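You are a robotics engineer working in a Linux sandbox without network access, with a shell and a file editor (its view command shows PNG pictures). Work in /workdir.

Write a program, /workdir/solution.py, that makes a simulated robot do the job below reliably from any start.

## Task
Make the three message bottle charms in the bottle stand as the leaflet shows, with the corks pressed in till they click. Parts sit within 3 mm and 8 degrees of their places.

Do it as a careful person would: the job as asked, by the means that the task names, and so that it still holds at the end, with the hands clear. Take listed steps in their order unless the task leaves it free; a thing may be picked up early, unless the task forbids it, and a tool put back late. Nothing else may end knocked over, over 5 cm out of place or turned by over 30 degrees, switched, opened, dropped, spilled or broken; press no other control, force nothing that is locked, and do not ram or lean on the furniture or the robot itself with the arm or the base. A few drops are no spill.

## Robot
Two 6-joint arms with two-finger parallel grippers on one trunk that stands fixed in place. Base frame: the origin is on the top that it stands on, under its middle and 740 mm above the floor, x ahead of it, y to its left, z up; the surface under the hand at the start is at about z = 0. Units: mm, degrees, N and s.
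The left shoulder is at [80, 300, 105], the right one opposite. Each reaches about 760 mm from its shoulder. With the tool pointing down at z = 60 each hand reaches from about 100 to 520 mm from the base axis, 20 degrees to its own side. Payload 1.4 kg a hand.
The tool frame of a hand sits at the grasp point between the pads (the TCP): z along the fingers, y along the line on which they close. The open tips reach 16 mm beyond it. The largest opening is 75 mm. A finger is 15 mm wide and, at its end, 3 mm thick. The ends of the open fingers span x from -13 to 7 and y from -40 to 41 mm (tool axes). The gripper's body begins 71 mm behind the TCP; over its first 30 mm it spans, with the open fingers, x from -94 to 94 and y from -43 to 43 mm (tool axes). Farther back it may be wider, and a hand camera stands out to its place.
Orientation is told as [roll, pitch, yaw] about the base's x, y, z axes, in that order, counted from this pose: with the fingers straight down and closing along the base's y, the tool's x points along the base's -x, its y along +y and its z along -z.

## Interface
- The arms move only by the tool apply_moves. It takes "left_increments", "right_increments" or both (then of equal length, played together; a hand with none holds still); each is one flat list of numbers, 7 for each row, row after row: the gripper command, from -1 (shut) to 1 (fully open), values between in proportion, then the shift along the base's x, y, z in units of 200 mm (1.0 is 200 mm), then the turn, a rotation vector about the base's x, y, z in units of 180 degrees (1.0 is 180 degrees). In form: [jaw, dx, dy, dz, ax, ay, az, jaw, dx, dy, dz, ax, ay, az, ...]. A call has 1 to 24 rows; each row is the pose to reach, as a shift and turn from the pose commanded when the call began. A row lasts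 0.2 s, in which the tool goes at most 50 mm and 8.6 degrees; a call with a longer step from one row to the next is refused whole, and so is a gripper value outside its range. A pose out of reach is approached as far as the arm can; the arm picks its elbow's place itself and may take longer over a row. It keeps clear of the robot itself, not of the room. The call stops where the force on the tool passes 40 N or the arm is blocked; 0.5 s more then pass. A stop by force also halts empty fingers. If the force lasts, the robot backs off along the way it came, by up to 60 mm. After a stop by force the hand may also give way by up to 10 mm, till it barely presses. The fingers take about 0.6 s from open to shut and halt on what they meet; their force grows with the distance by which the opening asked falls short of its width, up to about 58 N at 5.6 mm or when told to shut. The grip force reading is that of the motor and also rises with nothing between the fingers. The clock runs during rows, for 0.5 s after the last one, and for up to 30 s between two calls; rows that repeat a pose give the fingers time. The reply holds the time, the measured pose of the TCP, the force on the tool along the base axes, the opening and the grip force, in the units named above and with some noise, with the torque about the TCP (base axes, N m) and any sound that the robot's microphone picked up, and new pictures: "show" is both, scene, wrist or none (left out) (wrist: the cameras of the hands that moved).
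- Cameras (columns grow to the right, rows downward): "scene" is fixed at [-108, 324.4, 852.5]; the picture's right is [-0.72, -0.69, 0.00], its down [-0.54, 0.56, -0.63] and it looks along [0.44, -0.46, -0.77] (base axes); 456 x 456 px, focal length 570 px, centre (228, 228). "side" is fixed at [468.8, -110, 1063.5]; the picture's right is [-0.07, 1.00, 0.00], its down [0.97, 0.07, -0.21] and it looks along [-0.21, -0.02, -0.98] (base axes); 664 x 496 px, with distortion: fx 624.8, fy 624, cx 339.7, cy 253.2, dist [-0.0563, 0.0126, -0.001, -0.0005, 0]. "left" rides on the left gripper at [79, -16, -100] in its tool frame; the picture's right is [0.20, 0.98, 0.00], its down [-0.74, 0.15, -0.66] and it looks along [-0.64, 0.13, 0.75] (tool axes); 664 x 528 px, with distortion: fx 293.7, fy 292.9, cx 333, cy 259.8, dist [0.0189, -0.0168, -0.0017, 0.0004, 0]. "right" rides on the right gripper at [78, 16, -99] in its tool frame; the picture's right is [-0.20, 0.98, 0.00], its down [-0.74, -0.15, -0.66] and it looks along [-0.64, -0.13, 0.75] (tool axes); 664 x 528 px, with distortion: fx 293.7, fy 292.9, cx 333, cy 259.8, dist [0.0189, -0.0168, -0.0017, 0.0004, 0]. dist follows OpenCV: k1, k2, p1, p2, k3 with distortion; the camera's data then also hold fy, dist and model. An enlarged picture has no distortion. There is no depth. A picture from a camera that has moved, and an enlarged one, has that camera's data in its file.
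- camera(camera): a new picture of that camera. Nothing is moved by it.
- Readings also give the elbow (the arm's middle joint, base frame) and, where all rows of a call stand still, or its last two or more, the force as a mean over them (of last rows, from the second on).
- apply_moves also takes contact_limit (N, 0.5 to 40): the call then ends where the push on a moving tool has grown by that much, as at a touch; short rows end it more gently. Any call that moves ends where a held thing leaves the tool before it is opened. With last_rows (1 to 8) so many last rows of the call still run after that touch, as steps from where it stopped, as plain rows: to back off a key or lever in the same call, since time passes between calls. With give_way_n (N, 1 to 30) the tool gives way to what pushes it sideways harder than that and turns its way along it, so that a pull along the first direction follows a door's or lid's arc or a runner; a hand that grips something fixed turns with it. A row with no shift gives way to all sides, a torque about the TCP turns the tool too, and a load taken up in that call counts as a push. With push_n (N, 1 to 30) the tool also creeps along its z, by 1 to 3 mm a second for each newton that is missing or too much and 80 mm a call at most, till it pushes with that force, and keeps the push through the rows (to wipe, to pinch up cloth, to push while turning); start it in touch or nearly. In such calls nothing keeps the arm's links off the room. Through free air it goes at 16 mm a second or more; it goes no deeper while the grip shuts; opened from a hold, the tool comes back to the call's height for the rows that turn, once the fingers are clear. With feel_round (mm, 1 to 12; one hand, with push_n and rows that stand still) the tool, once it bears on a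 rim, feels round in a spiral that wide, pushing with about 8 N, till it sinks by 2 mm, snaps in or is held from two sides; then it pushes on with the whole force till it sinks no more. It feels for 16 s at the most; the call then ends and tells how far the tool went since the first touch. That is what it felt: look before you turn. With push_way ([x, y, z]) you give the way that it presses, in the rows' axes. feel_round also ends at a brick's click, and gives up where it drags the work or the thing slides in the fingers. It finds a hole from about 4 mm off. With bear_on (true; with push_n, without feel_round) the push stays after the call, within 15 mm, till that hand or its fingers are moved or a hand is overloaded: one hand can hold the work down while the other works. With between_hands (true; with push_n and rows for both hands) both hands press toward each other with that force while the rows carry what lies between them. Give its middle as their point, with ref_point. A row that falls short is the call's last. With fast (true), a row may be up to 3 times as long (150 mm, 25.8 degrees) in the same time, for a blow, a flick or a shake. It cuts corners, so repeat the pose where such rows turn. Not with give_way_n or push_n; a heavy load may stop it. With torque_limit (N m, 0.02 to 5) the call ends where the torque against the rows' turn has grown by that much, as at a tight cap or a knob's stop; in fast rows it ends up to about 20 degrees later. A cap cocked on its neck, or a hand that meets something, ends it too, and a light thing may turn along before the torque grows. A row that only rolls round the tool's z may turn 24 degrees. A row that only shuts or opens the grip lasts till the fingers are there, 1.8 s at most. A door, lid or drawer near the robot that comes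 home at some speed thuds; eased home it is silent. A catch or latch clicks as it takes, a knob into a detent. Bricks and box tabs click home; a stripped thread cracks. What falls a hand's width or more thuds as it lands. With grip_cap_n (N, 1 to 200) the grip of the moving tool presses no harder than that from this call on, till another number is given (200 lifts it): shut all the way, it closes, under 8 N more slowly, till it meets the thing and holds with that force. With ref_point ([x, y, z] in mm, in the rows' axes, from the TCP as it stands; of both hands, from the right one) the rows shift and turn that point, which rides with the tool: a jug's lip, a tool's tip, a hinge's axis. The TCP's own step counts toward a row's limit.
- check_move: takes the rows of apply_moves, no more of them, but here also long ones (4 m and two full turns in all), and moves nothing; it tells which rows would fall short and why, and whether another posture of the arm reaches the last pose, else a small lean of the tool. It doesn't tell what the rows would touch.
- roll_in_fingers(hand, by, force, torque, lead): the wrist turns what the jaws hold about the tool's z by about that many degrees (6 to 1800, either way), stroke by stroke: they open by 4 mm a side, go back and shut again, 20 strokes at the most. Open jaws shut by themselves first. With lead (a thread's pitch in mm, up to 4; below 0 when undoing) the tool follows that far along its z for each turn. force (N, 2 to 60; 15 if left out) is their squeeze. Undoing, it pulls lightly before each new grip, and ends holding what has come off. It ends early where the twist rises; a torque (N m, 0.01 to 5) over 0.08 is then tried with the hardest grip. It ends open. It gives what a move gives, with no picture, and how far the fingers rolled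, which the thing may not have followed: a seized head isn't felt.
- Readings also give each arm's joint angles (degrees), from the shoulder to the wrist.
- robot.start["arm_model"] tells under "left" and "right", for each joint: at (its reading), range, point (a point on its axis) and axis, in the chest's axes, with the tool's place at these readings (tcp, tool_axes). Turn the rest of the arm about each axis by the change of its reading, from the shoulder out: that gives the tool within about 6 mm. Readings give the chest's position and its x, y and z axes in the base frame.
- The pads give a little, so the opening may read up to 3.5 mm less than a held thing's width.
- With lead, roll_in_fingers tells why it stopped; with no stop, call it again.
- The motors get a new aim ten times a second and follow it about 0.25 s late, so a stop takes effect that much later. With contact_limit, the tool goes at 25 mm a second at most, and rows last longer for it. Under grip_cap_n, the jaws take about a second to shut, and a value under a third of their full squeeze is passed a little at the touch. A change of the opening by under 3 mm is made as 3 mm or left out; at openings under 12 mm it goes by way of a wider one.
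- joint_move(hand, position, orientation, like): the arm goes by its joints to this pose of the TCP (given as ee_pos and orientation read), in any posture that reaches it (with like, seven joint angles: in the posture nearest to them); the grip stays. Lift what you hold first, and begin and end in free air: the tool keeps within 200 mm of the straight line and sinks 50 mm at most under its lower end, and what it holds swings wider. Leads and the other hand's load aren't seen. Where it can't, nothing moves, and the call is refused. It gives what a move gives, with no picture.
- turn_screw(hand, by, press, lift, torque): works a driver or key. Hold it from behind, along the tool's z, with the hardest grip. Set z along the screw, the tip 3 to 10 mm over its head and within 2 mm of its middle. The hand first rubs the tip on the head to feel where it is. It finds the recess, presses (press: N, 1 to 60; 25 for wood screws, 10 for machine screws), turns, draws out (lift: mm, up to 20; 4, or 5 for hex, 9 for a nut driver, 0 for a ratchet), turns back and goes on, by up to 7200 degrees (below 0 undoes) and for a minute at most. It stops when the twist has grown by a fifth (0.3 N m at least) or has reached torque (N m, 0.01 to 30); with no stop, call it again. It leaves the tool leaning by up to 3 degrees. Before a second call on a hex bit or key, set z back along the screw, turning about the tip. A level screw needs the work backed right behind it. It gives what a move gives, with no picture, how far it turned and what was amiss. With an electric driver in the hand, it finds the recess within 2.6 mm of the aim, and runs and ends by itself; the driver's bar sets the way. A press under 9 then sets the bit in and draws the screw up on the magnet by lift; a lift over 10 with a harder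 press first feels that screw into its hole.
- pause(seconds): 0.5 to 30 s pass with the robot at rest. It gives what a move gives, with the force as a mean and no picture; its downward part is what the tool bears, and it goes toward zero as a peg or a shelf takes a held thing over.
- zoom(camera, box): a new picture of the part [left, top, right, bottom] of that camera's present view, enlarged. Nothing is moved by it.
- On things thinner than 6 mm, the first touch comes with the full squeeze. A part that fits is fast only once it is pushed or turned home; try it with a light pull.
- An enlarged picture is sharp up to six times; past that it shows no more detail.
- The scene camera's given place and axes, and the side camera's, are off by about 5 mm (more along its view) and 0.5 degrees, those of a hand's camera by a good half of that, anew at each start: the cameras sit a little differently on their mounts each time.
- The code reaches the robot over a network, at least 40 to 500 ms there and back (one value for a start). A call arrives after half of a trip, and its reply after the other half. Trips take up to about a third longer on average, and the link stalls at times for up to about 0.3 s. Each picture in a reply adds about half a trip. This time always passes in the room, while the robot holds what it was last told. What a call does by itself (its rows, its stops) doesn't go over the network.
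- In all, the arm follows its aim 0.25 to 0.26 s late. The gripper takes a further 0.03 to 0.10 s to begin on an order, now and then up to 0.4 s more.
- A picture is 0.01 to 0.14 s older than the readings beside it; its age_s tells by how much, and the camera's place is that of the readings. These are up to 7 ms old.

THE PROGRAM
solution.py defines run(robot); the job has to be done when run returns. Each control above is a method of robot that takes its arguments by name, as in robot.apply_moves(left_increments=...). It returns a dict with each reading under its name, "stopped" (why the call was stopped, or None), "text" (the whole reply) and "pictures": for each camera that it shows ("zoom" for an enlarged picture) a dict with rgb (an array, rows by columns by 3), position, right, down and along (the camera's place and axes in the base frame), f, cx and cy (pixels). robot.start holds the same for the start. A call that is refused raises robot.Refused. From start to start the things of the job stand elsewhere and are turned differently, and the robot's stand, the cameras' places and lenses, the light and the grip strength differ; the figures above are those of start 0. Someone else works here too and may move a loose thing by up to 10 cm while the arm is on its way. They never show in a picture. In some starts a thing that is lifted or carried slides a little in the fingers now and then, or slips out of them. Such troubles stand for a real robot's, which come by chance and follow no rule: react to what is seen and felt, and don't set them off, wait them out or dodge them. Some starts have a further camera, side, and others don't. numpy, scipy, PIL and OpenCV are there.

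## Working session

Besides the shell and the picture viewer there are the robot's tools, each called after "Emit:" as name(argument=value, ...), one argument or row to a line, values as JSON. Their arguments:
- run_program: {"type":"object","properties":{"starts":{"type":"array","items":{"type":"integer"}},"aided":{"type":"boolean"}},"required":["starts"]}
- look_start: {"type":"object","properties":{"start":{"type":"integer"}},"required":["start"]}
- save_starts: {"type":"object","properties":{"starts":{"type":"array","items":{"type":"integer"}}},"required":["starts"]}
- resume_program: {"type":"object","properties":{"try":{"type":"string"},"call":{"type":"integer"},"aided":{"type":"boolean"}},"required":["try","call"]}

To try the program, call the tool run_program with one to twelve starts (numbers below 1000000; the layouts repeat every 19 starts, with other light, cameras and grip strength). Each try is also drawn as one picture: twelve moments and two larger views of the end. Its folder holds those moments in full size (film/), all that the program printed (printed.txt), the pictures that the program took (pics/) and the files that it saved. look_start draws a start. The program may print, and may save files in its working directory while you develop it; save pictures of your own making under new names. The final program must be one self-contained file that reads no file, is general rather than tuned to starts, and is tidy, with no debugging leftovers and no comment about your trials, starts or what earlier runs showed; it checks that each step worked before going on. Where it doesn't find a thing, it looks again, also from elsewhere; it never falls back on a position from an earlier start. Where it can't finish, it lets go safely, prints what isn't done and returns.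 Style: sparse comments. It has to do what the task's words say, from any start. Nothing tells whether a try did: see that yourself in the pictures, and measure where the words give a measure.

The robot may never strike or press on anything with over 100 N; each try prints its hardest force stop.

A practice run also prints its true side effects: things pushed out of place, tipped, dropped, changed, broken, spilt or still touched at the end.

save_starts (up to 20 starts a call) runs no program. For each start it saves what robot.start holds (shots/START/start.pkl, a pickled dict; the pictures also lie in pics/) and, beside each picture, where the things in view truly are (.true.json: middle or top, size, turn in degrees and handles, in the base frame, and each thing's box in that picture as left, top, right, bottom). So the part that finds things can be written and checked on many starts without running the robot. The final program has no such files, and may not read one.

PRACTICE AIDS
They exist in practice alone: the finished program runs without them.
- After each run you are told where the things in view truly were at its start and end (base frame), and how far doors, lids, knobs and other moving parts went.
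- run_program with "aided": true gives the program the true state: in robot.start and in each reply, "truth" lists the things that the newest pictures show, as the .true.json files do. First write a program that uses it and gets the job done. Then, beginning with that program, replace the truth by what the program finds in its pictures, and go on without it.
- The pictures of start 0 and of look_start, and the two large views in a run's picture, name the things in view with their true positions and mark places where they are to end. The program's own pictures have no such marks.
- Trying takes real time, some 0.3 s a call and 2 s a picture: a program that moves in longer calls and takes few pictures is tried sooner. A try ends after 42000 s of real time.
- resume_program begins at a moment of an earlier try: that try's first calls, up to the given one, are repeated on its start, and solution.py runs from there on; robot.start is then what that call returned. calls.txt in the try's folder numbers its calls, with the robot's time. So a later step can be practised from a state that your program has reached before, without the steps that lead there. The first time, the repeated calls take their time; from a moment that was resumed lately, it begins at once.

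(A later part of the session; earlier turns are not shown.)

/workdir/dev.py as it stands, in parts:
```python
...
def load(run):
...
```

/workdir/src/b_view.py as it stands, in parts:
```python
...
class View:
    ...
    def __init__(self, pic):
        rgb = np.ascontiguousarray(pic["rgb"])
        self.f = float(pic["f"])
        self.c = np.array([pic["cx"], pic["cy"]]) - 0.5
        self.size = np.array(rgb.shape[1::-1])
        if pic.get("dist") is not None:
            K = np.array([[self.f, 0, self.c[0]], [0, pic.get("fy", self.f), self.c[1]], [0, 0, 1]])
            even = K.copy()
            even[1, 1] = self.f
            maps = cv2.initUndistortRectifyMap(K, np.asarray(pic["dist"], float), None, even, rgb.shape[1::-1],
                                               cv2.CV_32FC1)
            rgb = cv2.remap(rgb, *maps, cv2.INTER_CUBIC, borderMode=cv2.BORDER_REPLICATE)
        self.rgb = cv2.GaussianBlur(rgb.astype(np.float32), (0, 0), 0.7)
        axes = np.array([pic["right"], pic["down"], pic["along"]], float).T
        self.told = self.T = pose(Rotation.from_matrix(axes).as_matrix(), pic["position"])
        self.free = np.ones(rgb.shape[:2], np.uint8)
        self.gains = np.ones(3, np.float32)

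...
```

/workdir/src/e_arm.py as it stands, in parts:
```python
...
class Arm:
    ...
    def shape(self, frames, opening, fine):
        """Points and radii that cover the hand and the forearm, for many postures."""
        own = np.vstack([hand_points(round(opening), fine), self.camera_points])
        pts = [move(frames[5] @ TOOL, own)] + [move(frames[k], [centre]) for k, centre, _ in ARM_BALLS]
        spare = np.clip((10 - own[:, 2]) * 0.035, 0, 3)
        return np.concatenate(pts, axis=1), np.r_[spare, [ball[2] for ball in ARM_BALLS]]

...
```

```bash
cd /workdir && cat src/e_arm.py
```

```text
# ---------------------------------------------------------------- arms

def slab(*sections):
    """Corners of a solid given by sections (z, x from, x to, y from, y to)."""
    return np.array([(x, y, z) for z, x0, x1, y0, y1 in sections for x in (x0, x1) for y in (y0, y1)], float)


def skin(corners, step):
    """Points along the edges and across the faces of a solid of two sections."""
    a, b, c = (np.linspace(0, 1, int(norm(corners[k] - corners[0]) / step) + 2) for k in (4, 2, 1))
    t = grid(a, b, c)
    t = t[((t == 0) | (t == 1)).any(1)]
    weights = np.prod([np.where(grid([0, 1], [0, 1], [0, 1])[:, k], t[:, k:k + 1], 1 - t[:, k:k + 1])
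                       for k in range(3)], axis=0)
    return weights @ corners


# A finger's sections, with y counted outward from its pad.
FINGER = [(16, -6, 6.5, 0, 3), (6, -15.5, 7, 0, 5), (-10, -30.5, 7, 0, 8.5), (-34, -54, 7.5, 0, 19),
          (-52, -95, 8, 0, 27), (-68, -96, 8, 0, 27)]
BODY = [slab((-64, -94, 8, -43, 43), (-86, -94, 8, -43, 43)), slab((-86, -90, -14, -28, 28), (-175, -72, -14, -28, 28))]
FULL_OPENING = 75.0
SOFTNESS = 1.1  # mm by which the tool gives way to a newton
PARKED = np.array([0, -25, -28, 80, 0, 0.0])


def fingers(opening):
    solids = [slab(a, b) + (0, opening / 2, 0) for a, b in zip(FINGER, FINGER[1:])]
    return solids + [solid * (1, -1, 1) for solid in solids]


@functools.lru_cache(None)
def hand_points(opening, fine):
    if not fine:
        return np.unique(np.vstack(fingers(opening) + BODY), axis=0)
    return np.unique(np.vstack([skin(solid, 5 if solid[:, 2].min() >= -20 else 14) for solid in fingers(opening)]
                               + [skin(solid, 20) for solid in BODY]).round(1), axis=0)


# Balls on the wrist and the forearm, as (link, centre with all joints at zero, radius).
ARM_BALLS = ([(3, (339, 0, z), 42) for z in (470, 500)] + [(3, (300, 0, 440), 42), (2, (265, 0, 429), 48)]
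             + [(2, (x, 0, 429), 38) for x in (80, 140, 200)] + [(2, (20, 0, 369), 60)])
UPPER_BALLS = [(1, (20, 0, z), 42) for z in (170, 235, 300)] + [(0, (10, 0, 40), 70), (0, (10, 0, 100), 52)]


class Arm:
    """One arm: its commands, its readings, and the true poses behind them."""

    def __init__(self, robot, hand, estimate):
        self.robot, self.hand, self.estimate = robot, hand, estimate
        self.side = 1 if hand == "left" else -1
        self.base = shift((60, 300 * self.side, 0))
        self.reply, self.jaw, self.lash, self.travelled = robot.start, 1.0, 0.0, 0.0
        self.command = read_pose(robot.start, hand)
        self.q = self.aim
        self.mount = inv(self.command) @ View(robot.start["pictures"][hand]).told
        block = self.mount[:3, 3] + (4, 0, -10)
        ball = 20 * unit(grid(*[(-1, 0, 1)] * 3))
        self.camera_points = np.vstack([block + ball, np.linspace(block, (-10, block[1], -125), 6)])
        self.gains, self.tints = np.ones(3, np.float32), []
        self.held, self.taken, self.grasp, self.lead = None, np.eye(4), np.eye(4), np.zeros(3)
        self.snapped = self.crept = False

    @property
    def errors(self):
        return self.estimate[self.hand]

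    @property
    def opening(self):
        return self.reply[self.hand + "_gripper_width"]

    @property
    def force(self):
        return np.array(self.reply.get(self.hand + "_mean force", self.reply[self.hand + "_ft_force"]))

    def foot(self, errors):
        return self.base @ nudge(errors[ERROR["foot"]])

    def true_pose(self, q, errors=None, torque=None):
        errors = self.errors if errors is None else errors
        q = q + joint_error(errors, loads(q) if torque is None else torque, self.lash)
        return self.foot(errors) @ fk(q) @ nudge(errors[ERROR["drift"]])

    def joints_at(self, reading):
        return ik(inv(self.base) @ reading, reached=True)

    def joints_for(self, T):
        """The readings at which the tool truly stands at T."""
        errors = self.errors
        q = ik(inv(self.foot(errors)) @ T @ inv(nudge(errors[ERROR["drift"]])))
        return q - joint_error(errors, loads(q - errors[ERROR["offset"]]), self.lash)

    @property
    def tool(self):
        return self.true_pose(self.q)

    @property
    def lens(self):
        """The camera's pose in the tool's frame."""
        return nudge(self.errors[ERROR["mount"]]) @ self.mount

    def frames(self, q):
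        return self.foot(self.errors) @ np.array(links(q + joint_error(self.errors, loads(q), 0.0)))

    def shape(self, frames, opening, fine):
        """Points and radii that cover the hand and the forearm, for many postures."""
        own = np.vstack([hand_points(round(opening), fine), self.camera_points])
        pts = [move(frames[5] @ TOOL, own)] + [move(frames[k], [centre]) for k, centre, _ in ARM_BALLS]
        spare = np.clip((10 - own[:, 2]) * 0.035, 0, 3)
        return np.concatenate(pts, axis=1), np.r_[spare, [ball[2] for ball in ARM_BALLS]]

    def parked(self, which):
        frames = links(PARKED)
        return [(move(self.base @ frames[k], centre), radius) for k, centre, radius in which]

    def note(self, reply):
        self.reply = reply
        for sound in re.findall("snap|click|pop", str(reply.get("heard"))):
            self.snapped = sound != "pop"
        self.arrive(self.joints_at(read_pose(reply, self.hand)))

    def arrive(self, q):
        self.lash = float(np.clip(self.lash + (q[0] - self.q[0]) / 0.08, -1, 1))
        self.travelled += np.abs(q - self.q).max()
        self.q = q

    def follow(self, path, jaws=None, **options):
        """Plays rows of joint angles; gives the reason if the robot stopped them."""
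        poses = self.base @ fk(np.array(path))
        jaws = [self.jaw] * len(poses) if jaws is None else jaws
        for k in range(0, len(poses), 24):
            rows = [[jaw, *(T[:3, 3] - self.command[:3, 3]) / 200, *rotvec(T[:3, :3] @ self.command[:3, :3].T) / 180]
                    for jaw, T in zip(jaws[k:k + 24], poses[k:k + 24])]
            try:
                reply = self.robot.apply_moves(**{self.hand + "_increments": np.ravel(rows).tolist()}, **options)
            except self.robot.Refused as refusal:
                raise Trouble(f"a move was refused: {refusal}")
            self.command, self.jaw = poses[k + len(rows) - 1], jaws[k + len(rows) - 1]
            if not reply["stopped"]:
                for q in path[k:k + len(rows)]:
                    if abs(q[0] - self.q[0]) > 0.5:
                        self.arrive(q)
            self.note(reply)
            short = re.findall(r"short by ([\d.]+) mm", reply["text"])
            if reply["stopped"] or max(map(float, short), default=0) > 2.5:
                self.command = read_pose(reply, self.hand)
                return reply["stopped"] or "the pose is out of reach"
        return None

    def check_command(self):
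        """In free air: brings the pose that is thought to be commanded in line with the readings."""
        reading = read_pose(self.reply, self.hand)
        far, turned = gap(self.command, reading)
        self.command = blend(self.command, reading, 1.0 if self.crept or far > 7 or turned > 2.5 else 0.15)
        self.crept = False

    @property
    def aim(self):
        """The joint angles that are commanded."""
        return self.joints_at(self.command)

    def straight(self, T, step):
        """Joint angles along a straight line to a true pose."""
        A = self.true_pose(self.aim)
        far, turned = gap(A, T)
        n = int(max(far / step, turned / min(7.0, step / 2))) + 1
        return self.joints_for(np.array([blend(A, T, (k + 1) / n) for k in range(n)]))

    def line(self, T, step=15.0, **options):
        """A straight move to a true pose; gives the reason if it was stopped."""
        path = self.straight(shift(self.lead) @ T, step)
        if slack(path).min() < -1:
            raise Trouble("a straight move is out of reach")
        return self.follow([*path, path[-1]], **options)

    def approach(self, *poses, step=10.0):
        """Goes through poses in free air, and learns on the way how far the tool trails its command."""
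        for T in poses:
            stopped = self.line(T, step)
            if stopped:
                raise Trouble(f"the {self.hand} arm was stopped: {stopped}")
            self.lead = np.clip(self.lead + 0.65 * self.short_of(T), -4, 4)

    def wiggle(self, T):
        """Circles round a pose that the tool presses toward, so that a part that has caught on a rim slips in."""
        circles = np.repeat([1.5, 2.5, 0], [8, 8, 2])[:, None] * bearing(np.arange(18) * 45.0)
        return self.follow(self.joints_for(shift(self.lead + self.short_of(T) * (1, 1, 0) + circles) @ T))

    def short_of(self, T):
        """The way that the fingertips or the held part still have to go to a pose."""
        point = EZ * 12 if self.held is None else self.grasp[:3, 3]
        return move(T, point) - move(self.tool, point)

    def rise(self, T):
        """Goes up toward a pose as far as the joints allow."""
        path, self.lead = np.clip(self.straight(T, 10.0), LOW, HIGH), np.zeros(3)
        path = [self.aim, *path[np.isfinite(path).all(1)]]
        self.go_freely(path[1:] + path[-1:])

    def go_freely(self, path):
        stopped = self.follow(path)
        if stopped:
            raise Trouble(f"the {self.hand} arm was stopped: {stopped}")
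        self.check_command()

    def swing(self, stops):
        """Goes through sets of joint angles, in rows as long as are allowed."""
        path, q, self.lead = [], self.aim, np.zeros(3)
        for goal in stops:
            n = 1
            while True:
                steps = np.linspace(q, goal, n + 1)
                poses = fk(steps)
                if all(far < 38 and turned < 7.8 for far, turned in map(gap, poses, poses[1:])):
                    break
                n += 1
            path += list(steps[1:])
            q = goal
        self.go_freely(path + [q])

    def set_opening(self, mm, rows=2, **options):
        jaw = float(np.clip(2 * mm / FULL_OPENING - 1, -1, 1))
        self.follow([self.aim] * rows, [jaw] * rows, **options)

    def holds(self):
        least = 2 * self.held.radius - 6
        if self.opening > least and self.reply["stopped"]:
            self.set_opening(0)
        return self.opening > least

    def push(self, newtons):
        self.crept = True
        self.follow([self.aim] * 8, push_n=newtons)

    def ease_off(self):
        """Takes back most of the way by which a push has crept past what it pressed on."""
        self.command = read_pose(self.reply, self.hand) @ shift(EZ * np.clip(SOFTNESS * self.force[2], 0, 32))
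        self.lead = np.zeros(3)
        self.line(self.tool @ shift(EZ * 4), 6.0)

    def balance(self, view):
        """Sets the camera's colours so that the boards' felt is neutral."""
        for name in set(view.matched) - {"stand"}:
            own = grid(np.arange(-100, 101, 10), [-110, -90, 0, 10, 110], [FELT_Z])
            uv = view.pixels(move(self.estimate.place(name), own))
            felt = sample(view.rgb, uv)[view.sees(uv)] + 1
            self.tints += list(felt[:, 1:2] / felt)
        if self.tints:
            view.gains = self.gains = np.median(self.tints, axis=0).astype(np.float32)

    def mask(self, view):
        T = view.T @ inv(self.lens)
        for solid in fingers(self.opening) + BODY:
            view.hide(move(T, solid), 1.0)

    def picture(self):
        """A wide picture, and the camera's pose as a function of this arm's errors."""
        view = View(self.robot.camera(camera=self.hand)["pictures"][self.hand])
        q = self.joints_at(view.told @ inv(self.mount))
        torque = loads(q)
        self.estimate.age(self.hand, self.travelled)
        self.travelled = 0.0

        def camera(errors):
            return self.true_pose(q, errors, torque) @ nudge(errors[ERROR["mount"]]) @ self.mount

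        view.T = camera(self.errors)
        self.mask(view)
        return view, camera

    def enlarge(self, wide, pts, most=6.0):
        """An enlarged picture round some points of a wide one."""
        uv = wide.pixels(pts)
        half = np.clip(((uv.max(0) - uv.min(0)) / wide.size).max(), 1 / most, 1) * (wide.size - 1) / 2
        middle = np.clip((uv.max(0) + uv.min(0)) / 2, half, wide.size - 1 - half)
        box = np.round(np.r_[middle - half, middle + half]).astype(int).tolist()
        view = View(self.robot.zoom(camera=self.hand, box=box)["pictures"]["zoom"])
        view.T, view.gains = wide.T @ inv(wide.told) @ view.told, self.gains
        self.mask(view)
        return view
```

View /workdir/v/a.png

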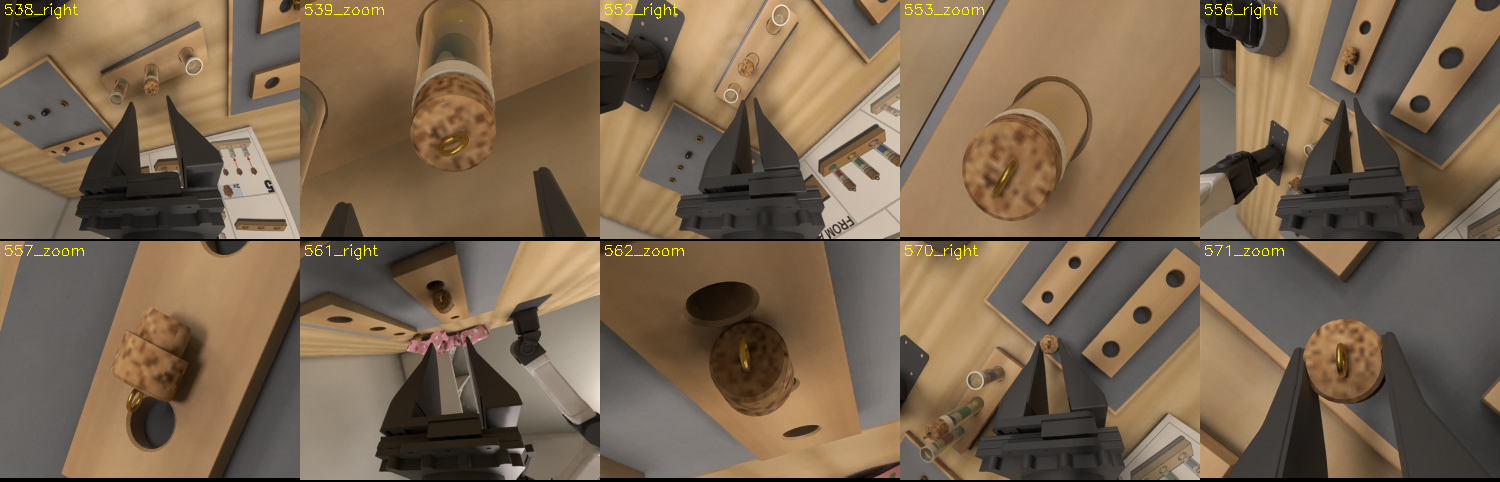

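```bash
cd /workdir && cat > t90.py <<'EOF'
import sys, glob, json, cv2, numpy as np
run = sys.argv[1]; P = np.array([float(a) for a in sys.argv[2:5]]); a, b = int(sys.argv[5]), int(sys.argv[6])
ims = []
for j in sorted(glob.glob(f'runs/{run}/pics/*.json'), key=lambda s: int(s.split('/')[-1].split('_')[0])):
    n = int(j.split('/')[-1].split('_')[0])
    if not a <= n <= b or 'zoom' in j or 'true' in j: continue
    d = json.load(open(j)); eye = np.array(d['position'])
    im = cv2.imread(j[:-4] + 'png'); h, w = im.shape[:2]
    r = P - eye; z = r @ d['along']
    if z < 40: continue
    u, v = d['cx'] + d['f'] * (r @ d['right']) / z, d['cy'] + d['f'] * (r @ d['down']) / z
    s = 95 * d['f'] / z
    if not (20 < u < w - 20 and 20 < v < h - 20): continue
    M = np.array([[2 * s / 250, 0, u - s], [0, 2 * s / 250, v - s]])
    c = cv2.warpAffine(im, M, (250, 250), flags=cv2.INTER_CUBIC | cv2.WARP_INVERSE_MAP)
    cv2.putText(c, j.split('/')[-1][:-5], (3, 14), 0, 0.5, (0, 255, 255), 1); ims.append(c)
ims = ims[:24]
while len(ims) % 6: ims.append(ims[0] * 0)
cv2.imwrite('v/a.png', np.vstack([np.hstack(ims[k:k + 6]) for k in range(0, len(ims), 6)]))
EOF
python3 t90.py 068_start728 217 -197 45 520 760; grep -n "STAND_\|HOLES\|RACKS\|SEATED" src/c_room.py src/h_plan.py | head -20
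```

```text
src/c_room.py:7:STAND_TOP, STAND_FLOOR, HOLES = 22.0, 12.0, (-56, 0, 56)
src/c_room.py:8:RACKS = {
src/c_room.py:9:    "bottle board": [(60, 84, 25, 20, HOLES, 10.9), (-50, 84, 25, 18, HOLES, 8.0)],
src/c_room.py:11:    "stand": [(0, 84, 25, STAND_TOP, HOLES, 10.5)],
src/c_room.py:27:    for y, a, b, top, holes, radius in RACKS[name]:
src/c_room.py:41:    return [rack[:4] for rack in RACKS[name]] + [(0, 84, 30, 6) if name == "stand" else (0, *BOARD)]
src/c_room.py:95:    rgb, valid, pts = view.from_above((80, -850), (700, 420), step, STAND_TOP if stand else FELT_Z)
src/c_room.py:110:            holes = norm(own[:, :, None] - np.outer(HOLES, EX)).min(2) - 10.5
src/c_room.py:111:            sides = (RACKS[name][0][1:3] - np.abs(own[..., :2])).min(-1)
src/c_room.py:122:        for middle, a, b, *_ in RACKS[name]:
src/c_room.py:179:        self.index.update({name: 2 * n + 3 * k + np.arange(3) for k, name in enumerate(RACKS)})
src/c_room.py:183:        self.x = np.concatenate([ERROR_MEAN, ERROR_MEAN, np.zeros(3 * len(RACKS))])
src/c_room.py:184:        self.P = np.diag(np.concatenate([ERROR_SPREAD, ERROR_SPREAD, np.ones(3 * len(RACKS))]) ** 2)
src/c_room.py:194:        return {name: self.place(name) for name in RACKS if name in self.known}
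src/c_room.py:300:                rims = [(norm(good - (hole, 0, STAND_TOP)) < 12).sum() for hole in HOLES]
src/h_plan.py:13:SEATED = {"bottle": 29.0 + STAND_FLOOR - STAND_TOP, "pearl": -48.0, "scroll": -27.0, "cork": 6.0}
src/h_plan.py:102:            return move(self.estimate.place("stand"), (HOLES[slot], 0, STAND_TOP))
src/h_plan.py:109:        z = {"bottle": SEATED["bottle"], "pearl": 1.2 - tips, "scroll": max(2.0 - tips, -1.0),
src/h_plan.py:110:             "cork": SEATED["cork"]}[part.kind]
```

View /workdir/v/a.png

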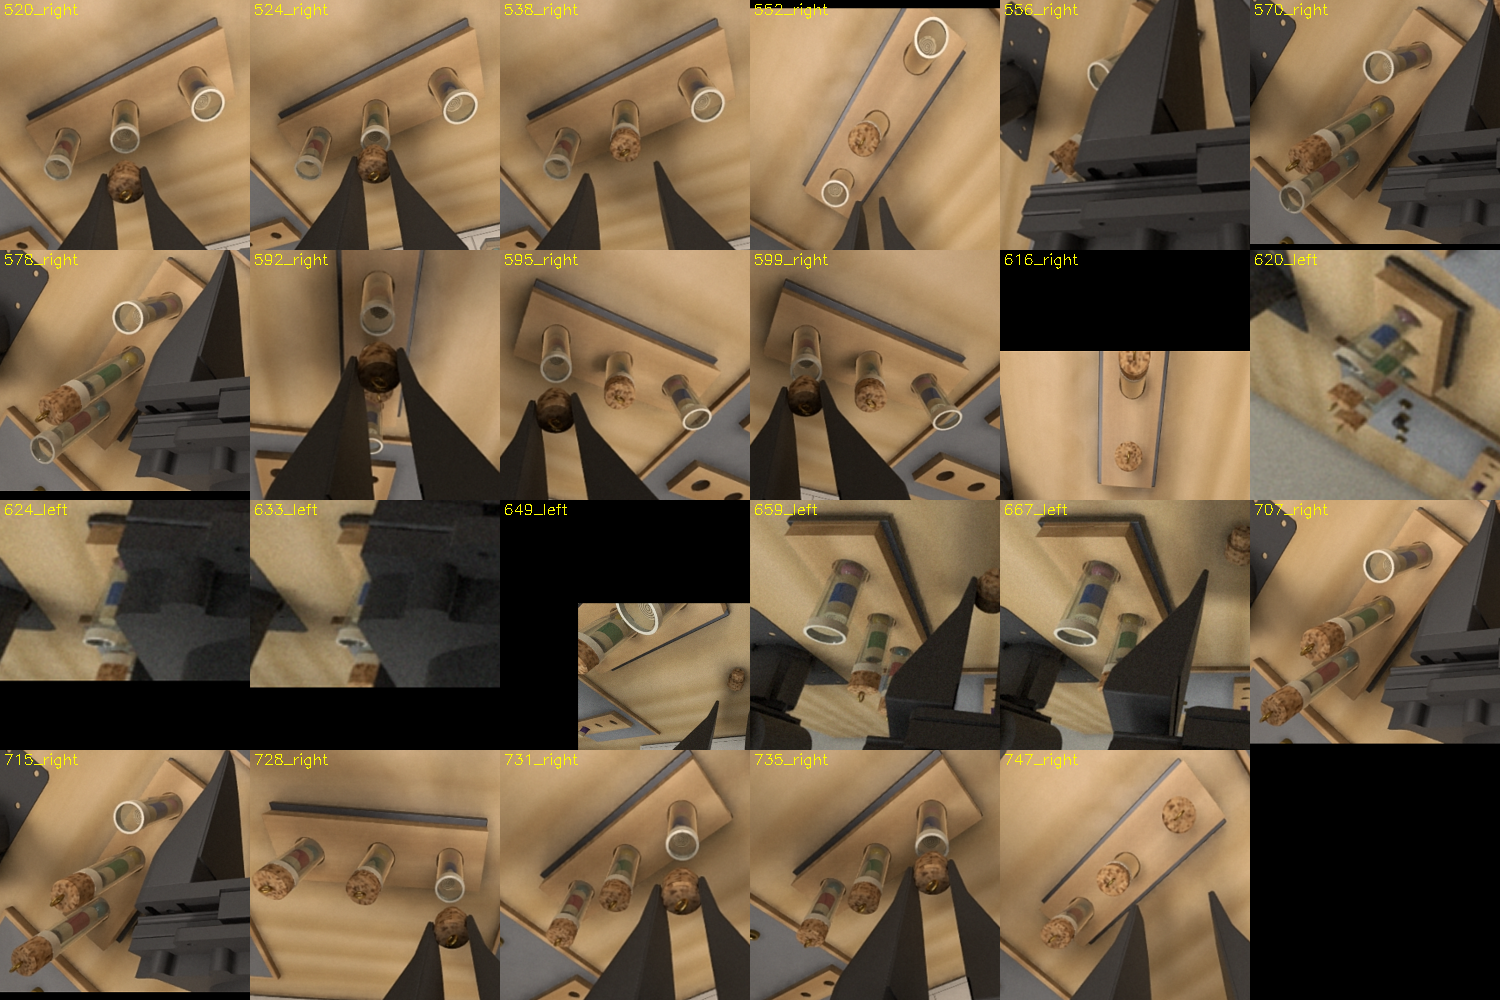

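```bash
cd /workdir && ls src; for f in src/x_*.py; do echo "== $f"; wc -l $f; done; cat src/x_dev.py | head -150; cat src/x_exp.py; cat build.sh
```

```text
a_geom.py
b_view.py
c_room.py
d_parts.py
e_arm.py
f_cell.py
g_sight.py
h_plan.py
i_job.py
w_run.py
x_collect.py
x_dev.py
x_exp.py
x_fing.py
x_fric.py
x_inj.py
x_only.py
x_pinch.py
x_res.py
x_restore.py
x_rim.py
x_tour.py
== src/x_collect.py
45 src/x_collect.py
== src/x_dev.py
134 src/x_dev.py
== src/x_exp.py
5 src/x_exp.py
== src/x_fing.py
49 src/x_fing.py
== src/x_fric.py
14 src/x_fric.py
== src/x_inj.py
22 src/x_inj.py
== src/x_only.py
2 src/x_only.py
== src/x_pinch.py
47 src/x_pinch.py
== src/x_res.py
13 src/x_res.py
== src/x_restore.py
24 src/x_restore.py
== src/x_rim.py
19 src/x_rim.py
== src/x_tour.py
6 src/x_tour.py


import pickle, time, traceback
np.set_printoptions(precision=2, suppress=True, linewidth=200)
DEV = dict(views=[], robot=None, n=0, k=-1, things=[], fits=[], t0=time.time())
LOGF = open('log.txt', 'w')
def say(*a):
    print('[%d %ds]' % (DEV['n'], time.time() - DEV['t0']), *a, file=LOGF, flush=True)
def note_truth(truth):
    if isinstance(truth, dict): truth = truth.get('things') or sum([v.get('things', v) if isinstance(v, dict) else v for v in truth.values()], [])
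    DEV['truth'] = truth
    for t in truth:
        many = t['name'] in ('charm bottle', 'cork stopper')
        DEV['things'] = [o for o in DEV['things'] if o['name'] != t['name'] or (many and norm(np.subtract(o['centre'], t['centre'])) > 15)] + [t]
class Spy:
    def __init__(s, robot):
        s._r = robot; s.start = robot.start; s.Refused = robot.Refused
        if robot.start.get('truth'): note_truth(robot.start['truth'])
    def __getattr__(s, name):
        f = getattr(s._r, name)
        def call(**kw):
            r = f(**kw); DEV['n'] += 1
            if r.get('pictures'): DEV['pic'] = list(r['pictures'].values())[0]; DEV['k'] += len(r['pictures'])
            if r.get('truth'): note_truth(r['truth'])
            if r.get('stopped'): say('STOP', r['stopped'])
            for l in r['text'].split('\n'):
                if l.split(':')[0].split('_')[0] not in ('clock', 'left', 'right', 'chest position', 'chest axes') and name not in ('camera', 'zoom') and l.strip() and 'joints allow' not in l: say('TEXT', l[:300])
            return r
        return call
def keep(view, arm, tag):
    view.k = len(DEV['views'])
    DEV['views'].append(dict(n=DEV['n'], k=DEV['k'], things=list(DEV['things']), leaflet=DEV.get('leaflet'), tag=tag, hand=arm.hand, pic={k: v for k, v in DEV['pic'].items() if k != 'rgb'}, T=view.T.copy(), lens=arm.lens,
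        opening=arm.opening, places=arm.estimate.places(), truth=DEV.get('truth'), q=arm.q.copy(), tool=arm.tool, gains=view.gains, grasp=arm.grasp.copy() if arm.held else None))
def after(cls, name):
    def wrap_(g):
        f = getattr(cls, name)
        def h(*a, **k):
            t = time.time(); r = f(*a, **k); DEV['dt'] = time.time() - t; g(r, *a, **k); return r
        setattr(cls, name, h)
    return wrap_
_look = Cell.look
def look(self, arm):
    before = arm.tool @ arm.lens; DEV['leaflet'] = self.leaflet; DEV['cell'] = self
    v = _look(self, arm); keep(v, arm, 'wide')
    say('look', 'v%d' % v.k, arm.hand, arm.q.round(), [m[:2] for m in v.matched], *(['ASTRAY', self.astray] if self.astray else []), 'inno', np.array(gap(before, v.T)))
    return v
Cell.look = look
@after(Arm, 'enlarge')
def _(v, self, *a, **k): keep(v, self, 'zoom')
def true_of(part, T):
    cell = DEV['cell']; word = {'cork': 'stopper'}.get(part.kind, part.kind)
    ts = [t for t in DEV.get('truth') or [] if t['name'].endswith(word) and t['name'].startswith(part.colour or '')]
    if not ts: return ''
    G = gauge(cell); t = min(ts, key=lambda t: norm(move(G, t['centre']) - T[:3, 3]))
    return 'err %s tilt %.0f/%s' % ((T[:3, 3] - move(G, t['centre'])).round(1), angle(T[:3, 2], EZ), t['tilt'])
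def gauge(cell):
    A = []; B = []
    for t in DEV['things']:
        for n in RACKS:
            if n.split()[0] in t['name'] and n.split()[-1] in t['name'] and (n == 'stand') == ('stand' in t['name']):
                A.append(t['centre'][:2]); B.append(cell.estimate[n][:2])
    if not A: return np.eye(4)
    A, B = np.array(A), np.array(B); a, b = A - A.mean(0), B - B.mean(0)
    th = np.degrees(np.arctan2((a[:, 0] * b[:, 1] - a[:, 1] * b[:, 0]).sum(), (a * b).sum()))
    return flat(*B.mean(0), th) @ flat(*-A.mean(0), 0)
def fitted(tag, part, view, T, text):
    DEV['fits'].append(dict(tag=tag, kind=part.kind, colour=part.colour, view=view.k, T=T.copy(), text=text, n=DEV['n']))
    say(tag, 'f%d' % (len(DEV['fits']) - 1), part, T[:3, 3].round(1), T[:3, 2].round(2), text, true_of(part, T))
@after(Part, 'plausible')
def _(r, part, view, T, quality): fitted('seen' if r else 'NOT', part, view, T, 'q%.2f c%.2f m%.3f k%.1f' % (quality, *part.colouring(view, T), part.marks(view, T)))
@after(Watch, 'follow_up')
def _(r, self, part, view, *a, **k): fitted('follow' if r else 'NOFOLLOW', part, view, part.T, '')
@after(Watch, 'gauge')
def _(r, self, arm, view): fitted('gauge', arm.held, view, arm.held.T, 'q%.2f at %s ax %s' % (r, arm.grasp[:3, 3].round(1), arm.grasp[:3, 2].round(2)))
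@after(Watch, 'seat')
def _(r, self, part): say('   seated', part.place.round(1), true_of(part, part.T))
@after(Arm, 'line')
def _(r, arm, T, step=15.0, **k): say('  line', arm.hand, 'left', (arm.tool[:3, 3] - T[:3, 3]).round(2), '%.2f' % gap(arm.tool, T)[1], 'F', arm.force.round(1), 'w', arm.opening)
@after(Arm, 'wiggle')
def _(r, arm, T): say('  WIGGLE', arm.hand, 'left', (arm.tool[:3, 3] - T[:3, 3]).round(2), 'F', arm.force.round(1))
@after(Arm, 'set_opening')
def _(r, arm, mm, *a, **k): say('  jaw', mm, k, arm.opening, arm.reply[arm.hand + '_grasp_force'])
@after(Part, 'eyelet')
def _(r, part, view): say('  eyelet', heading(r[0][:3, 0]).round(1), '%.2f' % r[1])
@after(Arm, 'push')
def _(r, arm, n): say('  push', n, 'F', arm.force.round(1), 'z %.1f' % arm.tool[2, 3], 'snapped' if arm.snapped else '')
@after(Arm, 'ease_off')
def _(r, arm): say('  eased', 'F', arm.force.round(1), 'z %.1f' % arm.tool[2, 3])
_check = Arm.check_command
def check_command(arm):
    d = arm.command[:3, 3] - read_pose(arm.reply, arm.hand)[:3, 3]
    if norm(d) > 4 or arm.crept: say('  command off', d.round(1))
    _check(arm)
Arm.check_command = check_command
@after(Job, 'peer')
def _(v, self, slot): say('PEER', slot, 'v%d' % v.k, 'slant %.0f' % angle(v.eye - self.mouth('bottle', slot), EZ), sorted(k for k, s in self.installed if s == slot))
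def attempt(self, step, *a):
    name = step.__name__ + ' ' + ' '.join(str(getattr(x, 'hand', x)) for x in a)
    try:
        self.free_hands()
        if step.__name__ in ('install', 'align'): snapshot(self, 's%d' % DEV['n']); say('BEGIN', name, 'clock', max(arm.reply['clock'] for arm in self.arms.values()))
        step(*a)
    except Trouble as e:
        say('TROUBLE', name, e); snapshot(self, 't%d' % DEV['n']); DEV['troubles'] = DEV.get('troubles', 0) + 1
        if DEV['troubles'] < 7: print('T%d' % DEV['n'], name, e)
        if DEV['troubles'] > 12: finish(); raise SystemExit
    except Exception:
        say('CRASH', traceback.format_exc()); print('CRASH', name)
        DEV['crashes'] = DEV.get('crashes', 0) + 1
        if DEV['crashes'] > 2: finish(); raise SystemExit
    if step.__name__ == 'install': finish()
Job.attempt = attempt
_plan = Planner.plan
def plan(self, part, slot):
    t = time.time(); p = _plan(self, part, slot)
    if True:
        if p is None: say('PLAN', part, 'NONE'); snapshot(self, 'noplan%d' % DEV['n'])
        else:
            g = inv(p.pick.tool) @ part.T
            say('PLAN', part, part.place.round(), part.axis.round(2), p.arm.hand, 'home' if p.target is None else 'up' if p.target.poses[0][2, 2] > .9 else 'relay', 'cost %.0f' % p.cost, 'at', g[:3, 3].round(1), 'lean %.0f' % np.degrees(np.arctan2(-g[0, 2], -g[2, 2])), 'open', p.pick.opening, 'fab %.0f' % p.pick.fabric, '%.0fs' % (time.time() - t))
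    return p
Planner.plan = plan
@after(Hands, 'lift')
def _(r, self, arm, part, hold):
    if DEV.pop('cm', None): say('LIFT', 'alone' if r else 'CAUGHT', 'fab', round(hold.fabric)); r or print('fabric', round(hold.fabric), r)
_cm = cloth_moved
def cloth_moved(a, b, p):
    DEV['cm'] = 1; say('  same place?', np.array(gap(a.T, b.T))); return _cm(a, b, p)
def snapshot(cell, name):
    parts = [dict(p.__dict__, view=p.view.k if p.view is not None else None) for p in cell.parts]
    pickle.dump(dict(parts=parts, x=cell.estimate.x, P=cell.estimate.P, leaflet=cell.leaflet, pro=cell.cloth.pro.astype(np.int16), con=cell.cloth.con.astype(np.int16), n=DEV['n'], aligned=cell.aligned, tried=cell.tried, last_seen=cell.last_seen, held={h: cell.parts.index(a.held) if a.held in cell.parts else None for h, a in cell.arms.items()},
        arms={h: {k: v for k, v in a.__dict__.items() if k not in ('robot', 'estimate', 'held', 'reply')} for h, a in cell.arms.items()}), open(name + '.pkl', 'wb'))
def finish():
    pickle.dump(DEV['views'], open('views.pkl', 'wb')); pickle.dump(DEV['fits'], open('fits.pkl', 'wb'))

_run = run
def run(robot):
    try: _run(Spy(robot))
    finally: say('END'); finish()
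#!/bin/bash
# usage: build.sh [extra src names]
cd /workdir; cat src/[a-w]_*.py $(for n in "$@"; do echo src/$n.py; done) > solution.py; python3 -m py_compile solution.py
```

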